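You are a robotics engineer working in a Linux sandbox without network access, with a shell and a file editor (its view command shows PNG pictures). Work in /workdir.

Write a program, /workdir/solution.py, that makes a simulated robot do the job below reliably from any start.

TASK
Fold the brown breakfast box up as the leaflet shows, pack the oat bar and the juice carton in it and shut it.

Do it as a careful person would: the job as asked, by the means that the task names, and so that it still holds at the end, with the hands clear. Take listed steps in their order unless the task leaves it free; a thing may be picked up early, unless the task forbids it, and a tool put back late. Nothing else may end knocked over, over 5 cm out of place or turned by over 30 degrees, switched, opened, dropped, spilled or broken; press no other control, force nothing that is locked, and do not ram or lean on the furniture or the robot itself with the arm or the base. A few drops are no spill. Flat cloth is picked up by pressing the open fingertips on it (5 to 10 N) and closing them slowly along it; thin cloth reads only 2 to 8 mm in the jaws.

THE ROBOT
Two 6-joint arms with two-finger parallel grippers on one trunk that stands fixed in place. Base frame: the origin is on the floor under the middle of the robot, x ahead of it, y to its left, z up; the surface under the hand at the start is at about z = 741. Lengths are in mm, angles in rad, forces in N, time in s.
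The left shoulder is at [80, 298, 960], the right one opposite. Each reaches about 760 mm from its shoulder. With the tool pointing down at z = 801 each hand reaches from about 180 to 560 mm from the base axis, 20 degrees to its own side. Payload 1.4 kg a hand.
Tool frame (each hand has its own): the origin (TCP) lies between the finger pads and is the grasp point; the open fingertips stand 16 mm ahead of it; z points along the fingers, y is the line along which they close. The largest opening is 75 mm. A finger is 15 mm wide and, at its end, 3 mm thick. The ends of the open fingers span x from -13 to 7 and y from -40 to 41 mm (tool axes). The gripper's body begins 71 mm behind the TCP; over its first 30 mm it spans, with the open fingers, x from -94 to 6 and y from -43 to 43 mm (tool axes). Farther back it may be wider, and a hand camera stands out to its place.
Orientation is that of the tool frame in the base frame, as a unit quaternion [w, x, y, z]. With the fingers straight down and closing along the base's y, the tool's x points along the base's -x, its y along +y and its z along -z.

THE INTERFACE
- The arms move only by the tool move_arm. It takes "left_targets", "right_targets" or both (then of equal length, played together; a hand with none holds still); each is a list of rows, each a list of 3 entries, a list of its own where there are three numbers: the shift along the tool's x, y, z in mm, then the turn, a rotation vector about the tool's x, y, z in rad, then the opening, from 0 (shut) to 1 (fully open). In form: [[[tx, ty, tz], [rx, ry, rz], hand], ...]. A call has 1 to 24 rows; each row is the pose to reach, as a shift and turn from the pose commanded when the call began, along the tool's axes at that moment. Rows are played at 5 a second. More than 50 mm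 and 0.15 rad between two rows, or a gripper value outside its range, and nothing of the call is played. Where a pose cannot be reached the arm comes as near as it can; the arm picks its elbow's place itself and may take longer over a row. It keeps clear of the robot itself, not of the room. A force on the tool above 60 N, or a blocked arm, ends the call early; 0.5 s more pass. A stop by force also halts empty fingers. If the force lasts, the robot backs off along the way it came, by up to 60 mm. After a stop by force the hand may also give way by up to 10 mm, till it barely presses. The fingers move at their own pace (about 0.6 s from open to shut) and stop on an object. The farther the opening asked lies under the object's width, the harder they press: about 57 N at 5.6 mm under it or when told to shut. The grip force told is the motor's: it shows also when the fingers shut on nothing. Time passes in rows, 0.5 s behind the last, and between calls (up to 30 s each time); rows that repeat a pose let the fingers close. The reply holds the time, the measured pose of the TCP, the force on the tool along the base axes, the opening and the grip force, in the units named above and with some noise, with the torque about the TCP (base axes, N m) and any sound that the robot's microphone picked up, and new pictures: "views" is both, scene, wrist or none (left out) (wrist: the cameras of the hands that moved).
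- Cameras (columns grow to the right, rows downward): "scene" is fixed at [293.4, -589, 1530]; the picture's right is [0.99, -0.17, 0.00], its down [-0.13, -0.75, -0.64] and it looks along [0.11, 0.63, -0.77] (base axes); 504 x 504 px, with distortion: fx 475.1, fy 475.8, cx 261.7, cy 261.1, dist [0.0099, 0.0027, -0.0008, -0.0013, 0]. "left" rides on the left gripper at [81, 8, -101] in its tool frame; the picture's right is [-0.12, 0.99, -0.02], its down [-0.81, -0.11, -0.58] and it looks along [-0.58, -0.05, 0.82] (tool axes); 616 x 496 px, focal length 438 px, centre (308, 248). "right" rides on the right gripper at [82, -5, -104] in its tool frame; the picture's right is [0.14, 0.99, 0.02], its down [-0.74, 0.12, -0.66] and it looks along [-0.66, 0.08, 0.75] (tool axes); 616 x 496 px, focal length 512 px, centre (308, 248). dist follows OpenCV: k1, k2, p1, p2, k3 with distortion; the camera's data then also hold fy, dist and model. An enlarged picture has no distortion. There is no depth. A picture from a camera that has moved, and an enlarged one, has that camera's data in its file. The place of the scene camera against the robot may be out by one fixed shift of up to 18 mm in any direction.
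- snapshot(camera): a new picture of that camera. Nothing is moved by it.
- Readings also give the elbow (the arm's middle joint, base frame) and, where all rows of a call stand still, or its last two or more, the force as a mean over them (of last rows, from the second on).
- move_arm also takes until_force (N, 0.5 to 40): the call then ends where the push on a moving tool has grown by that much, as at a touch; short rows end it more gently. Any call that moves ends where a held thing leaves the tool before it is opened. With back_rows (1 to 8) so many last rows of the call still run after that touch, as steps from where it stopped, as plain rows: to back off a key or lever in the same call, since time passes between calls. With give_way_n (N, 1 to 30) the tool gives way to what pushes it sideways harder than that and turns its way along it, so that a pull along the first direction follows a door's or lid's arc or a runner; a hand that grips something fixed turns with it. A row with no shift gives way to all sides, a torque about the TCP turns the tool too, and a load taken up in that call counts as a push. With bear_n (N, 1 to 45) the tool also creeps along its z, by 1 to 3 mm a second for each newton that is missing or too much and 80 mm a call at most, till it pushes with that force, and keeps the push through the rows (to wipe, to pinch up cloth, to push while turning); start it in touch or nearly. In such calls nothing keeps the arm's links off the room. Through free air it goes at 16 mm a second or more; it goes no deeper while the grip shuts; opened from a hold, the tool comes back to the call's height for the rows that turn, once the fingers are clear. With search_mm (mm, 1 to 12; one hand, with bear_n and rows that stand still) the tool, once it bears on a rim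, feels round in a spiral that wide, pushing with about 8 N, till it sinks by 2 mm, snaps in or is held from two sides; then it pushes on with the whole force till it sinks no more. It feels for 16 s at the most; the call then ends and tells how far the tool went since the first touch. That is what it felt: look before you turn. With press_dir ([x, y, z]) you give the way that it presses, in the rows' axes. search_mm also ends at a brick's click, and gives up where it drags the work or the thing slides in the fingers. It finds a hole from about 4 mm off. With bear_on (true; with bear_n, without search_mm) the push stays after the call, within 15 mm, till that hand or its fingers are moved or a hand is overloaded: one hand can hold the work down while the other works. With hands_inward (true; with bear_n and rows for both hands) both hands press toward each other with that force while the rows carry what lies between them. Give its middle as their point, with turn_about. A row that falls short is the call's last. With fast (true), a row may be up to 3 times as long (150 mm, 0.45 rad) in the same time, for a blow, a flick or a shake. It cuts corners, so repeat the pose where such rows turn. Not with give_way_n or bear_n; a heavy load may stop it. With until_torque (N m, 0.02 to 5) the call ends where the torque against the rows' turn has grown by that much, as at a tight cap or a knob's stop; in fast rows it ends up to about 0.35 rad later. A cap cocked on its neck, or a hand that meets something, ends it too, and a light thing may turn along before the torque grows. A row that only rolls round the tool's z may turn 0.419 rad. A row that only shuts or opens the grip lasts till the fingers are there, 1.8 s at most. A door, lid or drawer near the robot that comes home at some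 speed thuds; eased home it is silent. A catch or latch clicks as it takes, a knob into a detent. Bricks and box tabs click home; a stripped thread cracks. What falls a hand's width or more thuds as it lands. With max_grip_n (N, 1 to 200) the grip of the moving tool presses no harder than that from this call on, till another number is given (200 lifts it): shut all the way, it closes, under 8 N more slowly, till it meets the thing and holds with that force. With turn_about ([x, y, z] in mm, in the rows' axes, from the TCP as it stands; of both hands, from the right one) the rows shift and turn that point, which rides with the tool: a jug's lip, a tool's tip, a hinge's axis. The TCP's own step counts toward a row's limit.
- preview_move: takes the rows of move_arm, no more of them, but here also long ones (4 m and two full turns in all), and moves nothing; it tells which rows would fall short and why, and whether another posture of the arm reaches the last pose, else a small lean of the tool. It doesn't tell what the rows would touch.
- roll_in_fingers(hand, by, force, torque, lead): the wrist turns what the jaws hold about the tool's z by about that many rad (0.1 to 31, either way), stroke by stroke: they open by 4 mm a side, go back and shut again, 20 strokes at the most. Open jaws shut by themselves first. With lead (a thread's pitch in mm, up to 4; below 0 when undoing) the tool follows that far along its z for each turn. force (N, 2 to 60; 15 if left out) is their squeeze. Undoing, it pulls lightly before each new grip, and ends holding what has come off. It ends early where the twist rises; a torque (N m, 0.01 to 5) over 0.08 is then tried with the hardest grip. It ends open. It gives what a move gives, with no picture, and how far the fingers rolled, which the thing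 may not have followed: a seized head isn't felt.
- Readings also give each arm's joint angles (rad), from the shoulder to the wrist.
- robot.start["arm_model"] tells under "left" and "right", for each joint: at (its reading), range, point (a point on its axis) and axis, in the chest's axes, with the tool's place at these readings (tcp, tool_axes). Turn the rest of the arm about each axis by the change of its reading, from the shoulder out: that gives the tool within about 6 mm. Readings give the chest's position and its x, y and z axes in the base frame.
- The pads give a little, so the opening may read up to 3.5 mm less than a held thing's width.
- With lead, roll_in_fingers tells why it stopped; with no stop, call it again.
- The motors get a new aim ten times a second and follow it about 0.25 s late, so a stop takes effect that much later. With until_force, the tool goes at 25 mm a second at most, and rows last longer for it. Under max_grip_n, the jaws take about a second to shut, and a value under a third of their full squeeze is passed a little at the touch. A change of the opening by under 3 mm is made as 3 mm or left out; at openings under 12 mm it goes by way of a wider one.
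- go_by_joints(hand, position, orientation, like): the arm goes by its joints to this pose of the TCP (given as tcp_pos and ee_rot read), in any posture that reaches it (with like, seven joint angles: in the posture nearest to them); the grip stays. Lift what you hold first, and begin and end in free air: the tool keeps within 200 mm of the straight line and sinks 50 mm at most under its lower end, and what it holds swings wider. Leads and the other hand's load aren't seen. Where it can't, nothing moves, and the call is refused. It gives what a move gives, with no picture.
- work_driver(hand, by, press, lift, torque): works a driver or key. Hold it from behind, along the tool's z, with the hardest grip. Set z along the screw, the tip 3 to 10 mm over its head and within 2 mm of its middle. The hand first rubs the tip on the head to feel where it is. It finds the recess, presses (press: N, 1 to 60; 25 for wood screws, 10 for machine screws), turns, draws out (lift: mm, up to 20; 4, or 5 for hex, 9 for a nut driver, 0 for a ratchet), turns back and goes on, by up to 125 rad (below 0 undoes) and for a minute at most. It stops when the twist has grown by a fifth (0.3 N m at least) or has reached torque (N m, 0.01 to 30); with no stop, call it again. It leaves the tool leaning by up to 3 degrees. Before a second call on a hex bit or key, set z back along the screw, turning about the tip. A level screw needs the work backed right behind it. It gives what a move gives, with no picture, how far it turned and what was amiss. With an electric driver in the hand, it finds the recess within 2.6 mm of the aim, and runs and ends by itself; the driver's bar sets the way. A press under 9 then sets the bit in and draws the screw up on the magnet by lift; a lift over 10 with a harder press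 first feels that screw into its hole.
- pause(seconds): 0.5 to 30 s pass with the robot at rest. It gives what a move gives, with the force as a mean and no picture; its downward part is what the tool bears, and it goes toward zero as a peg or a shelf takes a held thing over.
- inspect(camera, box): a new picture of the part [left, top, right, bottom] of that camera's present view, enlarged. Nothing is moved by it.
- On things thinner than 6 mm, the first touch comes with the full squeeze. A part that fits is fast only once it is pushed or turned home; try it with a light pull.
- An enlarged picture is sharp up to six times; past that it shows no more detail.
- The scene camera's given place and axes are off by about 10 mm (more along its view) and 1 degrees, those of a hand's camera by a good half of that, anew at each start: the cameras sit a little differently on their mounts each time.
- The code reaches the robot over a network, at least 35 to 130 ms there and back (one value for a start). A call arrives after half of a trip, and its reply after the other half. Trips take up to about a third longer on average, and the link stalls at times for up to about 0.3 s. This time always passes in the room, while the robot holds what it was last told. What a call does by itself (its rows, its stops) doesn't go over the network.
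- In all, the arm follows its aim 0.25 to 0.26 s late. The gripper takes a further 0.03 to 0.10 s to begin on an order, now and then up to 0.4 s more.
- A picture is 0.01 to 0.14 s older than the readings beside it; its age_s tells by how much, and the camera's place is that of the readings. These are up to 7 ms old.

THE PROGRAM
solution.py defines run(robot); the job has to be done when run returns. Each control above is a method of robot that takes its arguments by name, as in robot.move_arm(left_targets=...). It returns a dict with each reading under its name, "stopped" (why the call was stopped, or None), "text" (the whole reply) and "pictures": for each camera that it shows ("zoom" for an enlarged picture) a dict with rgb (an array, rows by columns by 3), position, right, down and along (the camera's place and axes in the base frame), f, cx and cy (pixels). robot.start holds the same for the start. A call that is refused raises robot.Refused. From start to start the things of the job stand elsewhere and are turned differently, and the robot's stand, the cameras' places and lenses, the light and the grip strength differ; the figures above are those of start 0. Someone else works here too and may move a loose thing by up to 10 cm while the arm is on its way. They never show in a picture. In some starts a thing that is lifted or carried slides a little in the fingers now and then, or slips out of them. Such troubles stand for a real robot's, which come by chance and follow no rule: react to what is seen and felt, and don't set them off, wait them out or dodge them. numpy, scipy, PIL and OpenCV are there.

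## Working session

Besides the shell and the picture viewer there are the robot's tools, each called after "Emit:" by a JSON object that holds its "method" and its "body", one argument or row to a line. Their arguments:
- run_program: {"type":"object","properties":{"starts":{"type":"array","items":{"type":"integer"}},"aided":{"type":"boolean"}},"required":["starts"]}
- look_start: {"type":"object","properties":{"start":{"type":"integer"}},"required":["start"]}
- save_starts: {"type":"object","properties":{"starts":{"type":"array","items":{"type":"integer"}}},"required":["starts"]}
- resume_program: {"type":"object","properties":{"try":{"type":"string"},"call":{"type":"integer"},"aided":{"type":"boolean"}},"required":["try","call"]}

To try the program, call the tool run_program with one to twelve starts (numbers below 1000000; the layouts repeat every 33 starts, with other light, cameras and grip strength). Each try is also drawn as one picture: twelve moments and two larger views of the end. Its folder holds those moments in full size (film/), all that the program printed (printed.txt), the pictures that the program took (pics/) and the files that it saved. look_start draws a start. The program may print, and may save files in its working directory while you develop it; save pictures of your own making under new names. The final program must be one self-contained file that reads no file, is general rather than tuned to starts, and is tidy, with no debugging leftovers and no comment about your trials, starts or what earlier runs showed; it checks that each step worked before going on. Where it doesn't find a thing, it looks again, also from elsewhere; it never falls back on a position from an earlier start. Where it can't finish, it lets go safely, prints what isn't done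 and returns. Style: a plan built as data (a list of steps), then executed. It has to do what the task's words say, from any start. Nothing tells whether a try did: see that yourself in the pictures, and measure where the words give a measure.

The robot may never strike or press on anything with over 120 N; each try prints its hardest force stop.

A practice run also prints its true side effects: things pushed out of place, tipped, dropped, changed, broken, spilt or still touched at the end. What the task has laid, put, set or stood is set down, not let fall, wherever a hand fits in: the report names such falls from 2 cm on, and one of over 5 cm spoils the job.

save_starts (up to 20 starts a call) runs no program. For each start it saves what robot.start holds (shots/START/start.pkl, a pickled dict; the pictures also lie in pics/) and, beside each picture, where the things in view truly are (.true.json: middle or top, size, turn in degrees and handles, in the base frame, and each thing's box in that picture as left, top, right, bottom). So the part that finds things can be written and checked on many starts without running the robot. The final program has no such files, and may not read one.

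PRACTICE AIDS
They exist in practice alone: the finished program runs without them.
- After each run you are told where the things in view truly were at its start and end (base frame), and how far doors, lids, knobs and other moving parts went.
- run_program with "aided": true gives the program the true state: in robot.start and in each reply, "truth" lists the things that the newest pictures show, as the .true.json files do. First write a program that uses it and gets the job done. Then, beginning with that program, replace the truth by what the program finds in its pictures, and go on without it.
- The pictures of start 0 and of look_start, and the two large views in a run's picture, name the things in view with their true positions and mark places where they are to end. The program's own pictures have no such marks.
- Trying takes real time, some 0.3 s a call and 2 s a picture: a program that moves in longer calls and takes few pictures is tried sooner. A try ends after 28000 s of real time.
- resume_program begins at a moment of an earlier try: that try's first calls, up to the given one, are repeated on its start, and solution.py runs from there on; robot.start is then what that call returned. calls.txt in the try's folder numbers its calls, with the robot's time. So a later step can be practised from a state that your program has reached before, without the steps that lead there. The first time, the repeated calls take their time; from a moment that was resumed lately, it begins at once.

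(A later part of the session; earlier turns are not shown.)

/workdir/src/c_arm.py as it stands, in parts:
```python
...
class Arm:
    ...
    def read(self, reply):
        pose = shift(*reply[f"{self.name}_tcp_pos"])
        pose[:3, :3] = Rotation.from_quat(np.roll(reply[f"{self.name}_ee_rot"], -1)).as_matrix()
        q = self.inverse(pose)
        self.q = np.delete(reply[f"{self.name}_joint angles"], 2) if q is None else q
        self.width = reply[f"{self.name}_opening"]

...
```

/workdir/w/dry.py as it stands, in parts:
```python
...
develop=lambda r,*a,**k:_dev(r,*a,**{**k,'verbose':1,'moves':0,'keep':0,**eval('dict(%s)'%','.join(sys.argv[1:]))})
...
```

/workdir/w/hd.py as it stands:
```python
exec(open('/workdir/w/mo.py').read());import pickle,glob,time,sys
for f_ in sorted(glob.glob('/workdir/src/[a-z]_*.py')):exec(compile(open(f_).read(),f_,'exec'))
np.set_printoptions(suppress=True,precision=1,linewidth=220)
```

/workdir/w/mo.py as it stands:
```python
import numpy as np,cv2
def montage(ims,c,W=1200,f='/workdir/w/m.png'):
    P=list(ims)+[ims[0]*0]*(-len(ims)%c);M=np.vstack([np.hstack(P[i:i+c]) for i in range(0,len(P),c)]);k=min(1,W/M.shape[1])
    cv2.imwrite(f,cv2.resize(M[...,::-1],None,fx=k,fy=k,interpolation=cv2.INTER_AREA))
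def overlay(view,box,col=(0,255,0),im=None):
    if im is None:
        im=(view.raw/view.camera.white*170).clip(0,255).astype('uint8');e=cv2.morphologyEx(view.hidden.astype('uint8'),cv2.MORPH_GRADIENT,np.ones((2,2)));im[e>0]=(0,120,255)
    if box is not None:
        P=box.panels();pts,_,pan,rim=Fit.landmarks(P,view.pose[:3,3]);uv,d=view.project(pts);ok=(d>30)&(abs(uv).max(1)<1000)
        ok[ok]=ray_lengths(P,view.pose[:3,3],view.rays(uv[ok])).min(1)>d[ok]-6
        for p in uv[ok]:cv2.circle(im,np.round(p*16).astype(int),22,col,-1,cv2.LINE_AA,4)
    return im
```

```bash
cd /workdir && cat solution.py && wc -l src/*.py && ls runs | tail -5 && cat w/dev.py
```

```text
exec(open('/workdir/w/dev.py').read())
TRIES=1
def b(job):
    job.box.angles.update({'right outer wall':45,'right wall top':30});job.creased.add('right outer wall');job.recover(PLAN[11].creases)
def run(robot):develop(robot,first=11,last=12,resume=('101_start0',239),before=b)
  123 src/a_geom.py
   94 src/b_box.py
  358 src/c_arm.py
  360 src/d_see.py
  102 src/e_items.py
  149 src/f_job.py
  263 src/g_prepare.py
  153 src/h_walls.py
  140 src/i_sides.py
   82 src/j_pack.py
  174 src/k_lid.py
   61 src/z_plan.py
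 2059 total
103_start0
104_start5
105_start5
106_start0
107_start0
# development harness: state persistence, truth comparison, montage
exec(open('/workdir/w/hd.py').read());import os,traceback
short=lambda n:''.join(w[0] for w in n.split()) if n not in('flap','lid') else n
class Dev:n=0;truth={};ims=[];fits=[];W=None;log=None;verbose=0;job=None;fresh=set()
def say(*a,loud=0):
    if Dev.log is None:Dev.log=open('log.txt','w')
    print(*a,file=Dev.log,flush=True)
    if loud or Dev.verbose:print(*a)
_call=Rig.call
def call(s,control,**kw):
    r=_call(s,control,**kw);Dev.n+=1
    t=[l for l in r['text'].split('\n') if l and not l.startswith(('left_','right_','chest','time_s','taken')) and 'joints allow' not in l and 'cy of its own' not in l]
    if t or r['stopped']:say('   !!',Dev.n,str(t)[:150].replace('; the commanded pose is now the measured one',''))
    if r.get('truth'):
        if control!='snapshot' or Dev.moved:Dev.truth={}
        Dev.truth.update({t['name'].replace('brown breakfast box','').strip().replace('tuck flap','flap').replace('lid wing','wing'):t for t in r['truth']})
    Dev.moved=control!='snapshot'
    return r
Rig.call=call;Dev.moved=1
def true_box():
    T=Dev.truth
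    if '' not in T:return None
    t=T[''];Q=[(complex(*p),complex(*T[n]['pivot'][:2])) for n,p in(('front wall',(0,-66.5)),('back wall',(0,66.5)),('left outer wall',(-108.3,0)),('right outer wall',(108.3,0))) if n in T]+[(0,complex(*t['centre'][:2]))]
    a,c=np.array(Q).T;z=((c-c.mean())*np.conj(a-a.mean())).sum()+3300*np.exp(1j*np.radians(t['yaw']));z/=abs(z);o=c.mean()-z*a.mean()
    return shift(o.real,o.imag,t['centre'][2]-1.5)@rz(np.degrees(np.angle(z)))
def addim(im,label=''):
    im=im[::-1,::-1].copy();cv2.putText(im,f'{Dev.n} {label}',(4,34),0,1.2,(255,255,0),3);Dev.ims.append(im);cv2.imwrite(f'o{Dev.n:03}_{len(Dev.ims):03}.jpg',im[...,::-1])
def flush():
    cv2.imwrite('/workdir/w/m.png',np.zeros((8,8),'uint8'))
    if Dev.ims:
        n=len(Dev.ims)
        for f in('m.png','/workdir/w/m.png'):montage(Dev.ims,2 if n<5 else 3 if n<10 else 4 if n<21 else 5 if n<31 else 6,1100 if n<21 else 1300,f)
def report(box,was=None):
    o='';B=true_box()
    if was is not None:D=inv(was.pose)@box.pose;o+=f'moved {D[:3,3]} {heading(D):.1f} '
    if B is not None and Dev.W is not None:D=inv(Dev.W@B)@box.pose;o+=f"ERR {D[:3,3]} {heading(D):.1f}"+(f" t{Dev.truth['']['tilt']}" if Dev.truth['']['tilt'] else '')
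    for n in CREASES:
        t=Dev.truth.get(n,{}).get('now');e=box.angles[n]
        if (t is not None and abs(t-e)>3.5) or (was is not None and abs(e-Dev.last.get(n,0))>4):o+=f" {short(n)}={e:.0f}"+('' if t is None else f'({t:.0f})');Dev.last[n]=e
    return o
Dev.last={}
_adopt=Job.adopt
def adopt(s,fit,*a,**k):
    say(f'   # {Dev.n} {fit.support():.2f}/{fit.agrees.sum()}',report(fit.box,s.box))
    for v in fit.views:addim(overlay(v,fit.box))
    if Dev.keep:
        V=[copy.deepcopy(v) for v in fit.views]
        for v in V:v.raw=(v.raw-.5).clip(0,255).astype('uint8')
        dump((Dev.n,V,s.box,fit.box,Dev.truth,Dev.W,Dev.args),f'fit{Dev.n:03}.pkl')
    return _adopt(s,fit,*a,**k)
_refit=Job.refit
def refit(s,views,creases=None,loose=ON_TABLE):Dev.args=(creases,loose);return _refit(s,views,creases,loose)
Job.refit=refit;Dev.args=None
Job.adopt=adopt;Dev.keep=1
def peek(job,side,box=True):
    v=job.view(side);say(f'   o {Dev.n}',report(job.box));addim(overlay(v,job.box if box else None))
def angs(job,side,names=None):
    job.rig.call('snapshot',camera=NAMES[side]);n=NAMES[side][0]
    say('    ',*[f"{short(k)}={t['now']}" for k,t in sorted(Dev.truth.items()) if 'now' in t and short(k) in (names or ('bw','fw',n+'ow',n+'wt',n+'iw'))],*([] if true_box() is None else ['box at',(D:=inv(job.box.pose)@Dev.W@true_box())[:3,3],round(heading(D),1)]))
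def scene(job,p=(0,0,60),half=100):
    c=job.rig.call('snapshot',camera='scene')['pictures']['scene'];d=apply(job.box.pose,p)-c['position'];z=d@c['along']
    u,v=np.clip(np.array([d@c['right'],d@c['down']])/z*c['f']+(c['cx'],c['cy']),half,504-half)
    im=job.rig.call('inspect',camera='scene',box=[int(u-half),int(v-half),int(u+half),int(v+half)])['pictures']['zoom']['rgb'];addim(cv2.resize(im[49:-49],(616,496))[::-1,::-1]);say(f'   s {Dev.n}',report(job.box))
_measure=Item.measure
def measure(s,views,level,*a,**k):
    e=_measure(s,views,level,*a,**k);t=Dev.truth.get(s.name);o=''
    if t and Dev.W is not None and s.pose is not None:o=f"ERR {(s.block().pose[:3,3]-apply(Dev.W,t['centre']))} {wrap(heading(s.pose)-heading(Dev.W)-t['yaw']-90*(s.name[0]=='j'),180):.0f} true size {t['size']}"
    say(f'   i {Dev.n} {s.name} {e:.1f}',*([] if s.pose is None else [s.pose[:2,3],round(heading(s.pose)),s.size]),o)
    for v in views[-1:]:
        im=overlay(v,None)
        if s.pose is not None:cv2.polylines(im,[cv2.convexHull(v.project(apply(s.pose,s.CORNERS*s.size))[0].astype('int32'))],1,(255,0,255),2)
        if Dev.items:addim(im)
    return e
Item.measure=measure;Dev.items=1
_tog=Job.together
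def together(s,paths,frame=None,**kw):
    _tog(s,paths,frame,**kw);F=inv(s.box.pose if frame is None else frame);o=[]
    for k in paths:
        a=s.arms[k];g,J=a.statics(a.q);fr=a.friction*(FRICTION+LOAD_FRICTION*abs(g));f=np.linalg.lstsq((J[:3]/STIFFNESS/fr).T,(a.command-a.q+a.sag*g/STIFFNESS)/fr-a.motion,rcond=None)[0]
        o.append(f"{a.name[0]} {(F@a.goal)[:3,3].round().astype(int)} e{(F@a.tip()-F@a.goal)[:3,3]} f{F[:3,:3]@f} w{a.width}"+(f" rot{np.degrees(rotvec(F@a.tip()@inv(F@a.goal)))}\n     q{a.q} lack{(a.lack()*1e3).round()} lead{((a.command-a.q)*1e3).round()} m{a.motion}\n" if Dev.joints else ''))
    if Dev.moves:say(Dev.n,' | '.join(o))
Job.together=together;Dev.moves=1;Dev.joints=0
class Pk(pickle.Pickler):
    def persistent_id(s,o):
        if isinstance(o,type) and globals().get(o.__name__) is o and o.__name__ in('Job','Rig','Arm','Camera','View','Box','Item','Block','At'):return o.__name__
        if o is Dev.robot:return 'robot'
        if callable(o) and getattr(o,'__name__','')=='<lambda>':return 'lambda'
class Un(pickle.Unpickler):
    def persistent_load(s,k):return Dev.robot if k=='robot' else None if k=='lambda' else globals()[k]
Dev.robot=object()
def dump(o,f):Pk(open(f,'wb')).dump(o)
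def undump(f):return Un(open(f,'rb')).load()
def mark(job,name):
    dump((job,Dev.W,Dev.n,Dev.last),f'state_{Dev.n}.pkl');say(f'== {Dev.n}: {name}')
def restore(run,n):
    job,Dev.W,Dev.n,Dev.last=undump(glob.glob(f'/workdir/runs/{run}*/state_{n}.pkl')[0])
    class R:start=pickle.load(open('/workdir/shots/6/start.pkl','rb'))
    new=Job(R)
    for a,b in [(job,new),(job.rig,new.rig)]+[(job.arms[s],new.arms[s]) for s in NAMES]+[(job.items[k],new.items[k]) for k in job.items]:a.__dict__={**b.__dict__,**a.__dict__}
    for k,i in breakfast().items():
        for a in('colour','grip','weight'):setattr(job.items[k],a,getattr(i,a))
    return job
def logged(f):
    def g(job,*a):
        try:return f(job,*a)
        except Trouble as e:say('RETRY',Dev.n,e,[f'{f.name}:{f.lineno}' for f in traceback.extract_tb(e.__traceback__) if '/src/' in f.filename][:3]);dump((job,Dev.W,Dev.n,Dev.last),f'state_{Dev.n}.pkl');raise
    return g
def develop(robot,first=0,last=99,resume=None,after=None,**opt):
    Dev.robot=robot
    for k,v in opt.items():setattr(Dev,k,v)
    job=restore(*resume) if resume else Job(robot);Dev.job=job;t=time.time()
    if 'before' in opt:opt['before'](job)
    try:
        for i,step in list(enumerate(PLAN))[first:last]:
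            mark(job,f'{i} {step.title}');carry_out(job,step._replace(action=logged(step.action)))
            if i==0:
                T=[k for k in robot.start.get('truth',[]) if k['name'].startswith('brown')];Dev.truth={t['name'][20:]:t for t in T};B=true_box()
                if B is None:job.face(1,job.box.pose[:3,3]);job.view(1);B=true_box();job.rest(1)
                if B is not None:Dev.W=job.box.pose@inv(B)
                say('box',job.box.pose[:3,3],round(heading(job.box.pose)),'far',round(job.far))
                for a in job.arms.values():say(a.errors,a.friction,a.sag*100)
        mark(job,'end')
        if after:after(job);mark(job,'end2')
        say(f'done {time.time()-t:.0f}s',loud=1)
    except Trouble as e:say('TROUBLE',Dev.n,e,[f'{f.name}:{f.lineno}' for f in traceback.extract_tb(e.__traceback__) if '/src/' in f.filename][:3],loud=1)
    except Exception:say(traceback.format_exc()[-900:],loud=1)
    dump((job,Dev.W,Dev.n,Dev.last),'state_last.pkl');flush()

def stepwise(lo,hi,see):
    "split the moves of calls lo..hi (counted unsplit) into single waypoints, calling see(job) after each"
    def f(job):
        go=Job.go;c=[0]
        def split(s,side,*path,**kw):
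            c[0]+=1
            if not lo<=c[0]<=hi:return go(s,side,*path,**kw)
            for p in path:go(s,side,p,**kw);see(s)
        Job.go=split
    return f
_seen_in=Item.seen_in
def seen_in(s,box,view):
    P=_seen_in(s,box,view);say(f'   in {Dev.n} {s.name[0]} {len(P)}',*([P.min(0)[:2],P.max(0)[:2]] if len(P) else []))
    if Dev.inside:addim(overlay(view,None))
    return P
Item.seen_in=seen_in;Dev.inside=0
```

```bash
cd /workdir && cat src/z_plan.py src/f_job.py src/g_prepare.py
```

```text
# ---------------------------------------------------------------------------------- the plan

# `creases` names those that may stand at any angle when the step has gone wrong.
Step = namedtuple("Step", "title action arguments creases", defaults=((), ()))

PLAN = [
    Step("find the things and calibrate", learn_the_place),
    Step("put the oat bar aside", put_aside, ["oat bar"]),
    Step("put the juice carton aside", put_aside, ["juice carton"]),
    Step("square the blank", square_blank),
    Step("lay the oat bar ready", put_aside, ["oat bar"]),
    Step("lay the juice carton ready", put_aside, ["juice carton"]),
    Step("raise the back wall", raise_back_wall, [], ["back wall", "right back ear"]),
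    Step("raise the front wall", raise_front_wall, [], ["front wall", "right front ear"]),
    Step("crease the front wall", crease_front_wall, [], ["front wall"]),
    Step("fold the right back ear in", fold_ear, [1, 1], ["right back ear"]),
    Step("fold the right front ear in", fold_ear, [1, -1], ["right front ear"]),
    Step("roll the right side wall over its ears", roll_side_wall, [1], ["right outer wall", "right wall top"]),
    Step("take the box by its right wall", hold_side_wall, [1, 425, 0, -90]),
    Step("fold the left back ear in", fold_ear, [-1, 1], ["left back ear"]),
    Step("fold the left front ear in", fold_ear, [-1, -1], ["left front ear"]),
    Step("roll the left side wall over its ears", roll_side_wall, [-1], ["left outer wall", "left wall top"]),
    Step("pack the oat bar", pack, ["oat bar", 22, 14]),
    Step("push the oat bar to the back", push_back, ["oat bar"]),
    Step("pack the juice carton", pack, ["juice carton", -17, -4]),
    Step("fold the tuck flap", fold_flap, [], ["flap"]),
    Step("set the box down", set_box_down),
    Step("fold the wings into the box", fold_wings, [], ["lid", "right wing", "left wing"]),
    Step("tuck the flap in", tuck_flap, [], ["lid", "flap"]),
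    Step("press the lid shut", press_lid, [], ["lid"]),
]
TRIES = 3


def carry_out(job, step):
    for attempt in range(1, TRIES + 1):
        try:
            if attempt > 1:
                job.recover(step.creases)
            return step.action(job, *step.arguments)
        except Trouble as trouble:
            print(f"Could not {step.title} (attempt {attempt}): {trouble}.")
    raise Trouble(f"could not {step.title}")


def run(robot):
    job = Job(robot)
    for number, step in enumerate(PLAN):
        try:
            carry_out(job, step)
        except Trouble:
            print("Not done: " + "; ".join(rest.title for rest in PLAN[number:]) + ".")
            job.free_hands()
            break
    else:
        print("The box is folded, packed and shut.")
    for side in NAMES:
        with suppress(Trouble):
            job.rest(side)


# ----------------------------------------------------------------------------------- the job

ON_TABLE = (8, 8, 1, .3, .3, 2)  # how far a box that stands on the table may be off


class Job:
    """The robot, what it knows of the things, and the moves and looks that the steps are made of."""

    def __init__(self, robot):
        self.rig = Rig(robot)
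        self.arms = self.rig.arms
        self.cameras = {side: Camera(arm, robot.start["pictures"][arm.name]) for side, arm in self.arms.items()}
        self.items = breakfast()
        self.box = None
        self.holder = None  # the side whose hand holds the box
        self.creased = set()  # the panels that no longer spring back onto the table
        self.level = 755.  # the table is no higher than this, till it has been seen
        self.near, self.far = 300., 640.  # between these the table is known to be there, and free of the leaflet's stand

    def blocks(self):
        table = Block(shift(500, 0, self.level - 50), np.array([400, 900, 50]))
        stand = Block(shift(self.far + 20, 0, self.level) @ ry(20) @ shift(50, 0, 200), np.array([50, 450, 200]))
        things = [item.block() for item in self.items.values() if item.pose is not None]
        return [table, stand] + things + (self.box.blocks() if self.box else [])

    def stand_at(self, x, y, angle):
        return shift(x, y, self.level) @ rz(angle)

    def bearing(self, side, point):
        """The direction from a point to an arm's shoulder."""
        x, y = self.arms[side].shoulder[:2] - point[:2]
        return np.degrees(np.arctan2(y, x))

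    def fly(self, side, pose, opening=None):
        self.rig.travel(self.arms[side], pose, self.blocks(), opening)

    def reach(self, side, pose, opening=None):
        """Goes through free air to a pose in the box frame."""
        self.fly(side, self.box.pose @ pose, opening)

    def rest(self, side):
        self.fly(side, shift(290, -390 * side, 950) @ aim(180), FULL)

    def go(self, side, *path, **options):
        """Goes straight through waypoints in the box frame."""
        self.together({side: path}, **options)

    def together(self, paths, frame=None, **options):
        frame = self.box.pose if frame is None else frame
        self.rig.move({self.arms[side]: path for side, path in paths.items()}, frame, **options)

    def pinch(self, *sides):
        """Shuts the fingers on card."""
        self.together({side: [At(opening=0)] for side in sides}, dwell=3, max_grip_n=200)
        self.check_pinch(*sides)

    def check_pinch(self, *sides):
        for side in sides:
            if self.arms[side].width < 1.3:
                raise Trouble(f"the {NAMES[side]} hand does not hold the card")

    def let_go(self, side, opening=25, back=70):
        """Unloads a hand, opens it and draws it back along its fingers."""
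        self.go(side, At(), At(opening=opening), dwell=2)
        if self.holder == side:
            self.holder = None
        self.go(side, self.arms[side].goal @ shift(z=-back), frame=BASE, speed=80, max_grip_n=200)

    def view(self, side):
        name = NAMES[side]
        picture = self.rig.call("snapshot", camera=name)["pictures"][name]
        return View(self.cameras[side], picture, self.arms[-side])

    def face(self, side, point, swing=0, lean_toward=0, lean=0, distance=300):
        """Aims a camera at a point, from as near to the given way as the arm can.

        The swing and the lean's direction count from the bearing of the shoulder.
        """
        arm, bearing = self.arms[side], self.bearing(side, point)
        router = Router(arm, self.arms[-side], self.blocks(), FULL)
        for ease, more in ((1, 0), (.85, 0), (.85, 10), (.6, 10), (.6, -15), (.4, 20), (0, 25), (0, 40)):
            orientation = aim(bearing + side * swing * ease, bearing + side * lean_toward * ease, lean + more)
            pose = self.cameras[side].tip_to_see(point, orientation, distance)
            q = arm.solve(pose)
            if q is not None and q[1] > -.4 and .45 < q[2] < 2.8 and router.gaps(q[None]).min() > 25:
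                self.fly(side, pose, FULL)
                return True
        return False

    def look(self, side, point, creases=None, loose=ON_TABLE, **ways):
        """Finds the box anew, aiming a camera at a point of it. `creases` tells how far each may be off."""
        return self.refit(self.views_of(side, point, **ways), creases, loose)

    def refit(self, views, creases=None, loose=ON_TABLE):
        """Fits the box as it is believed to be, and tries other angles for the creases that are in doubt."""
        def merit(fit):
            surprise = sum(abs(fit.box.angles[name] - self.box.angles[name]) / spread for name, spread in creases.items())
            sunk = max(0, self.level - 5 - min(block.pose[2, 3] for block in fit.box.blocks()))
            return cover.score(fit.box) + .15 * fit.agrees.sum() - .3 * (~fit.agrees).sum() - surprise - 20 * sunk

        creases, cover = creases or {}, Cover(views, self.level)
        fit = Fit(self.box, views, loose, creases)
        if fit.support() < .6:
            fit = max(fit, Fit(cover.search(self.box), views, loose, creases), key=merit)
        for name, spread in creases.items():
            if spread > 5 and (fit.support(name) < .8 or fit.doubt(name) > 3):
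                starts = [Box(fit.box.pose, {**fit.box.angles, name: self.box.angles[name] + step * spread})
                          for step in (-4.5, -3, -1.5, 1.5, 3, 4.5)]
                fit = max(fit, *(Fit(start, views, loose, creases) for start in starts), key=merit)
        return self.adopt(fit)

    def adopt(self, fit):
        if fit.support() < .5:
            raise Trouble("the box does not look as expected")
        self.box.pose = fit.box.pose
        self.box.angles.update(fit.box.angles)
        return fit

    def free_sides(self):
        return [side for side in NAMES if side != self.holder]

    def free_hands(self, keep=None):
        """Takes the hands, but for the one to keep, off whatever they touch."""
        for side, arm in self.arms.items():
            arm.halt()
            if side == keep and 1.3 < arm.width < 11:
                self.go(side, At(opening=0, force=-Z))
            elif self.box and arm.goal[2, 3] < self.level + 280:
                for back in (60, 25, 0):
                    with suppress(Trouble):
                        self.let_go(side, min(arm.width + 14, FULL), back)
                        break

    def recover(self, creases):
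        """Gets ready to try a step again: frees the hands and sees how the box and some creases stand."""
        self.free_hands(self.holder)
        for side in self.free_sides():
            self.rest(side)
        if self.box:
            middles = [block.pose[:3, 3] for name, block in zip(PANELS, Box(BASE, self.box.angles).blocks()) if name in creases]
            views = [view for side in self.free_sides()
                     for view in self.views_of(side, np.mean([(40 * side, 0, 40), *middles], 0))]
            self.refit(views, dict.fromkeys(creases, 15), (15, 15, 1, .5, .5, 5))

    def views_of(self, side, point, ways=((0, 0, 15), (55, 20, 15))):
        """Views of a point of the box from several ways."""
        return [self.view(side) for way in ways if self.face(side, apply(self.box.pose, point), *way)] or [self.view(side)]


# ------------------------------------------------------------------------------ getting ready

# For the right hand: where its camera stands and which way it looks.
SURVEY = [(350, -220, -85), (250, -350, -10), (230, -150, 15), (300, -300, 80)]
# For the right hand: the offset of the point looked at, swing, way of the lean, lean, distance.
TOUR = [(90, 0, 90, 35, 40, 290), (90, 0, 60, 70, 20, 340), (90, 0, 90, 0, 50, 290), (0, 0, 80, 0, 30, 320),
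        (0, -110, 60, -70, 50, 280), (60, 0, 90, -70, 50, 280), (0, -60, 0, -30, 10, 330), (60, 0, -90, -70, 20, 300),
        (60, 0, -90, 0, 0, 320), (90, 0, -90, 0, 40, 290), (0, -110, -90, 35, 50, 280), (0, -110, -30, 70, 50, 330),
        (0, 40, -90, 70, 55, 280)]

# For the right hand: where a thing may wait, the best place first.
ASIDE = [(585, -335), (500, -370), (400, -370), (520, -440), (400, -480)]


def survey(job, side):
    views = []
    for x, y, way in SURVEY:
        job.fly(side, shift(x + 80 * cos(way), side * (y + 80 * sin(way)), 975) @ aim(180 + side * way, 180, 3), FULL)
        views.append(job.view(side))
    job.rest(side)
    return views


def learn_the_place(job):
    """Finds the flat blank and the two things, and calibrates both arms on the blank."""
    for side in sorted(NAMES, key=lambda side: side * job.arms[side].goal[1, 3]):
        job.rest(side)
    views = {side: survey(job, side) for side in NAMES}
    for side, camera in job.cameras.items():
        camera.learn_white(views[side])
    rough, _ = find_flat(views[1] + views[-1], shift(380, 0, 740), 280, range(-180, 180, 4))
    calibration = Calibration(list(job.cameras.values()), rough)
    middle = apply(rough, (0, 40, 0))
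    for side, camera in job.cameras.items():
        for dx, dy, *way in TOUR:
            point = np.clip(middle[0], 370, 410) + dx, side * (np.clip(side * middle[1] - 60, -150, 30) + dy), 740
            if job.face(side, np.array(point), *way):
                views[side].append(job.view(side))
                calibration.add(views[side][-1])
        job.rest(side)
        camera.arm.learn_lag(views[side])
    if min(map(calibration.agreeing, job.cameras.values())) < 7:
        raise Trouble("the views of the blank do not agree")
    job.box, job.level = Box(calibration.place), calibration.place[2, 3]
    job.near, job.far = apply(job.box.pose, RIM_POINT)[:, 0].min() + 10, max(farthest(job.box.pose) + 8, 630)
    for arm in job.arms.values():
        arm.goal = arm.base @ arm.tool(arm.true_joints(arm.wanted)) @ TIP
    for view in views[1] + views[-1]:
        view.pose = view.camera.pose(view)
    for item in job.items.values():
        guess_item(job, item, views[1] + views[-1])


def farthest(pose):
    return apply(pose, RIM_POINT)[:, 0].max()


def guess_item(job, item, views):
    """Takes the place that the most views agree on."""
    spots = [spot for view in views if (spot := item.spot(view, job.level))]
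    if spots:
        def backing(spot):
            return sum(merit * max(0, 1 - norm(place - spot[1]) / 70) for merit, place, _ in spots)
        item.pose = shift(*max(spots, key=backing)[1])
    return bool(spots)


def side_of(job, item):
    return 1 if item.pose[1, 3] < job.box.pose[1, 3] else -1


def find_item(job, item):
    """Measures a thing from close by, and looks round for it if it is not there."""
    for _ in range(4):
        error = np.inf
        if item.pose is not None:
            side = side_of(job, item)
            views = [job.view(side) for swing in (55, -55) if job.face(side, item.pose[:3, 3], swing, distance=290)]
            error = item.measure(views, job.level)
        if error < 2.5:
            return
        if np.isinf(error):
            for side in job.free_sides():
                job.rest(side)
            guess_item(job, item, [view for side in job.free_sides() for view in survey(job, side)])
    raise Trouble(f"the {item.name} is not to be found")


def grip_pose(item, flip, lean, slant=0):
    """The fingertips' pose in a thing's own frame, for a grip across its middle."""
    orientation = rz(flip) @ rx(slant) @ aim(0, 0, lean)
    height = 6.5 + .1 * lean + item.size[1] / 2 * abs(sin(slant))
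    along = orientation[:3, 2]
    return shift(*(0, 0, item.size[2] / 2) + along * (height - item.size[2] / 2) / along[2]) @ orientation


def take(job, item, grip):
    """Grips a thing. Gives up, with the hand above it, if it has been moved meanwhile."""
    side, before = side_of(job, item), item.pose
    arm, opening = job.arms[side], min(item.size[1] + 24, FULL)
    job.fly(side, before @ grip @ shift(z=-45), opening)
    if not item.seen_at(before, job.view(side), 6):
        return False
    job.go(side, grip, frame=before, speed=50)
    job.rig.settle(arm)
    job.go(side, At(opening=0), dwell=7, max_grip_n=item.grip)
    if not holds(job, side, item):
        job.let_go(side, opening, 45)
        return False
    return True


def holds(job, side, item):
    return -8 < job.arms[side].width - item.size[1] < 14


def place_aside(job, side):
    """The best place beside the blank that it does not sweep over on its way to lying square."""
    places = [job.stand_at(x, y * side, job.bearing(side, (x, y * side))) for x, y in ASIDE]
    if job.box.angles["back wall"] > 45:
        return places[0]
    card = np.vstack([apply(stage, RIM_POINT) for stage in squaring(job, np.linspace(0, 1, 12))])
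    return max(places, key=lambda place: min((abs(apply(inv(place), card)[:, :2]) - (60, 26)).max(1).min(), 15))


def is_aside(job, item):
    place = place_aside(job, side_of(job, item))
    return apart(place, item.pose)[0] < 25 and abs(wrap(heading(item.pose) - heading(place), 180)) < 25


def way_aside(job, item, side):
    """A grip, and the places and height by which it takes a thing aside or, failing that, nearer to hand.

    A thing that can only be gripped askew is not lifted, but slid.
    """
    arm, options = job.arms[side], []
    router = Router(arm, job.arms[-side], job.blocks()[1:2], FULL)
    for flip, lean, slant in itertools.product((0, 180), (-22, -10, 5, 15, 22, 28, 35), (0, 7, -7, 14, -14, 21, -21)):
        grip, handy = grip_pose(item, flip, lean, slant), job.stand_at(440, -300 * side, 180 - flip)
        distance, angle = apart(item.pose, handy)
        goals = [(40, blend(item.pose, handy, 1 / max(1, distance / 110, angle / 60)))]
        goals += [(0, place_aside(job, side) @ rz(-flip))] * (abs(slant) < 10)
        for cost, goal in goals:
            places = [blend(item.pose, goal, share) for share in np.linspace(0, 1, 6)]
            postures = [arm.solve(place @ grip @ shift(z=-back)) for place in places for back in (0, 50)]
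            if all(q is not None and q[2] > .45 for q in postures):
                room = router.gaps(np.array(postures)).min()
                cost += 2 * abs(slant) + abs(lean - 12) / 3 + max(0, 20 - room)
                options += [(cost, grip, places, 12 * (abs(slant) < 10))] * bool(room > 0)
    if not options:
        raise Trouble(f"the {item.name} is out of reach")
    return min(options, key=lambda option: option[0])[1:]


def put_aside(job, name):
    """Moves a thing, just above the table, to where it is out of the way and easy to take."""
    item = job.items[name]
    for _ in range(7):
        find_item(job, item)
        side = side_of(job, item)
        if is_aside(job, item):
            return
        grip, places, lift = way_aside(job, item, side)
        if take(job, item, grip):
            carried = [At(place @ shift(z=lift) @ grip, force=(0, 0, item.weight * bool(lift))) for place in places]
            job.go(side, carried[0], *carried, frame=BASE, speed=80)
            job.go(side, places[-1] @ grip, frame=BASE, speed=30)
            job.let_go(side, FULL, 50)
            item.pose = places[-1]
    raise Trouble(f"the {name} is still in the way")


# Where a fingertip can push on the blank's rim: x, y, the way that it pushes, and how far off that way it can push.
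RIM_SEATS = [(side * x, y, 90 + side * (way - 90), spread) for side in NAMES for x, y, way, spread in (
    (70, -139, 90, 18), (171, -105, 180, 18), (171, -72, 135, 58), (232, -65, 92, 18), (254, 0, 180, 18),
    (232, 65, -92, 18), (171, 72, -135, 58), (122, 140, -165, 80), (161, 215, 180, 18), (96, 264, -145, 50),
    (50, 332, -90, 18))]


def look_at_blank(job):
    views = [job.view(side) for side in NAMES
             if job.face(side, apply(job.box.pose, (0, 40, 0)) - (0, 100 * side, 0), distance=320)]
    rough, _ = find_flat(views, job.box.pose, 140, range(-40, 41, 4))
    job.adopt(Fit(Box(job.stand_at(*rough[:2, 3], heading(rough))), views, (8, 8, .01, .01, .01, 3), idle=.5))


def squaring(job, shares):
    """Poses of the blank on its way to lying square before the robot, clear of the leaflet's stand."""
    stages = [blend(job.box.pose, job.stand_at(min(job.far - 330, 325), 10, -91), share) for share in shares]
    limit = max(job.far, farthest(job.box.pose))
    return [shift(min(0, limit - farthest(stage))) @ stage for stage in stages]


def square_blank(job):
    """Pushes the blank by its rim till it lies before the robot with its lid pointing away."""
    look_at_blank(job)
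    for attempt in range(10):
        distance, angle = apart(*squaring(job, (0, 1)))
        if distance < 11 + attempt and angle < 2.5 + attempt / 3:
            return
        stages = squaring(job, np.linspace(0, min(1, 35 / max(angle, 1), 150 / distance), 6))
        paths = push_paths(job, stages)
        job.rest(-1)
        for side, path in paths.items():
            job.fly(side, path[0], 0)
        job.box = Box(stages[-1])
        job.together({side: path[:-2] for side, path in paths.items()}, frame=BASE, speed=50, dwell=1)
        for _ in range(3):
            for arm in job.arms.values():
                arm.insist()
            job.together({side: path[-3:-2] for side, path in paths.items()}, frame=BASE, dwell=2)
        for arm in job.arms.values():
            arm.relax()
        job.together({side: path[-2:] for side, path in paths.items()}, frame=BASE, speed=50)
        look_at_blank(job)
    raise Trouble("the blank does not slide into place")


def push_paths(job, stages):
    """For both hands, waypoints that set a fingertip beside the blank, push it through the stages and leave it.

    Of the pairs of seats within reach, it takes the one that best overcomes the table's friction.
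    """
    def wrench(point, force):
        (x, y, _), (fx, fy, _) = np.subtract(point, middle), force
        return fx, fy, (x * fy - y * fx) / radius

    def track(side, x, y, way, spread):
        def pose(stage, back=0, up=0):
            return shift(*apply(stage @ seat, (-back, 0, 2 + up))) @ aim(bearing + 65 * side, bearing, lean)

        arm, seat = job.arms[side], shift(x, y) @ rz(way)
        points = np.array([apply(stage, (x, y, 0)) for stage in stages])
        bearing, lean = job.bearing(side, points[2]), np.interp(norm(points - arm.shoulder, axis=1).max(), (380, 520), (0, 16))
        poses = [pose(stages[0], 18), *map(pose, stages)]
        postures = [arm.solve(each, SLACK) for each in poses]
        if any(q is None for q in postures) or points[:, 0].min() < job.near:
            return None
        if Router(arm, job.arms[-side], obstacles, 0).gaps(np.array(postures))[:, :-1].min() < 25:
            return None
        drags = unit(np.diff([each[:3, 3] for each in poses], axis=0))
        pushing = [At(each, force=2 * drag - 1.6 * Z) for each, drag in zip(poses[1:], drags)]
        path = [pose(stages[0], 18, 25), poses[0], At(poses[0], force=-1.6 * Z), pushing[0], *pushing,
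                pose(stages[-1], 8), pose(stages[-1], 10, 30)]
        strain = max(norm(point[:2] - (400, stage[1, 3] * .6 - 190 * side)) for point, stage in zip(points, stages))
        pushes = [wrench((x, y, 0), apply(rz(way + off), X)) for off in (-spread, 0, spread)]
        return path, strain, pushes, arm.balls(np.array(postures), 0)

    def cost(pair):
        _, strains, pushes, (right, left) = zip(*pair)
        gap = (norm(right[:, :, None] - left[:, None], axis=-1) - BALLS[:, 4:5] - BALLS[:, 4]).min()
        lack = np.mean([nnls(np.vstack(pushes).T, need)[1] for need in needs])
        return sum(strains) + 200 * max(0, 50 - gap) + 2500 * lack

    middle, radius, obstacles = np.array([0, 65, 0]), 150, job.blocks()[1:-len(PANELS)]
    steps = [inv(before) @ after for before, after in zip(stages[::2], stages[1::2])]
    needs = [unit(apply(step, middle) - middle + radius * rotvec(step)) for step in steps]
    pairs = list(itertools.product(*(filter(None, [track(side, *seat) for seat in RIM_SEATS]) for side in NAMES)))
    if not pairs:
        raise Trouble("the blank is out of reach")
    return {side: path for side, (path, *_) in zip(NAMES, min(pairs, key=cost))}
```

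```bash
cd /workdir && cat > solution.py <<'E'
exec(open('/workdir/w/dev.py').read())
def run(robot):develop(robot)
E
cat w/hd.py; cat w/lg; cat w/tl; cat w/ov | head -30; nproc; timeout 500 python w/dry.py 2>&1 | tail -5
```

```text
exec(open('/workdir/w/mo.py').read());import pickle,glob,time,sys
for f_ in sorted(glob.glob('/workdir/src/[a-z]_*.py')):exec(compile(open(f_).read(),f_,'exec'))
np.set_printoptions(suppress=True,precision=1,linewidth=220)
#!/bin/bash
n=$(ls /workdir/runs | tail -1 | cut -c1-3)
for f in /workdir/runs/${RUN:-$n}*/log.txt; do echo $f | cut -d/ -f4; grep -v '^\[' $f | sed -n "/${1:-.}/,${2:+/$2/}$([ -z "$2" ] && echo '$')p" | sed -E 's/ +/ /g; s/\[ /[/g; s/ [rl](wt|iw)=(89|9[01])\([89][0-9]\)//g' | cut -c1-170; done
#!/bin/bash
n=$(ls /workdir/runs | tail -1 | cut -c1-3)
for f in /workdir/runs/${RUN:-$n}*/log.txt; do echo -n "$(echo $f | cut -d/ -f4) "; grep '^==' $f | tail -3 | awk '{printf "%s%s ",$2,$3}'; echo; grep -h -B${1:-4} 'RETRY' $f | sed -E 's/ +/ /g; s/\[ /[/g; s/ [rl](wt|iw)=(89|9[01])\([89][0-9]\)//g' | cut -c1-170; done
#!/usr/bin/env python
# w/ov run_start:lo-hi ... (or run_start:-k for the last k) -> w/m.png
import sys,glob,cv2,os
exec(open('/workdir/w/mo.py').read())
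ims=[]
for a in sys.argv[1:]:
    r,s=a.split(':');n,_,st=r.partition('_');F=sorted(glob.glob(f'/workdir/runs/{n}_start{st or "*"}/o*.jpg'))
    if s.startswith('-'):F=F[int(s):]
    else:
        R=[(int(p.split('-')[0]),int(p.split('-')[-1])) for p in s.split(',')];F=[f for f in F if any(lo<=int(os.path.basename(f)[1:].split('_')[0])<=hi for lo,hi in R)]
    for f in F:
        im=cv2.imread(f)[...,::-1].copy();cv2.putText(im,'s'+st,(520,34),0,1.2,(255,0,0),3);ims.append(im)
n=len(ims);montage(ims,2 if n<5 else 3 if n<10 else 4 if n<21 else 5,1100 if n<21 else 1300,'/workdir/w/m.png')
2
  gap 504 r ['press_lid:163'] lid:-4f10@0.9 flap:2f14@1.0
  gap 506 r ['press_lid:165'] lid:-4f10@0.2 flap:3f14@0.1
   # 514 0.82/1178 moved [-0.  -0.4  0.5] -0.0  lid=90
== 514: end
done 77s
```

```bash
cd /workdir && cat solution.py && ls runs | tail -3
```

```text
exec(open('/workdir/w/dev.py').read())
def run(robot):develop(robot)
105_start5
106_start0
107_start0
```

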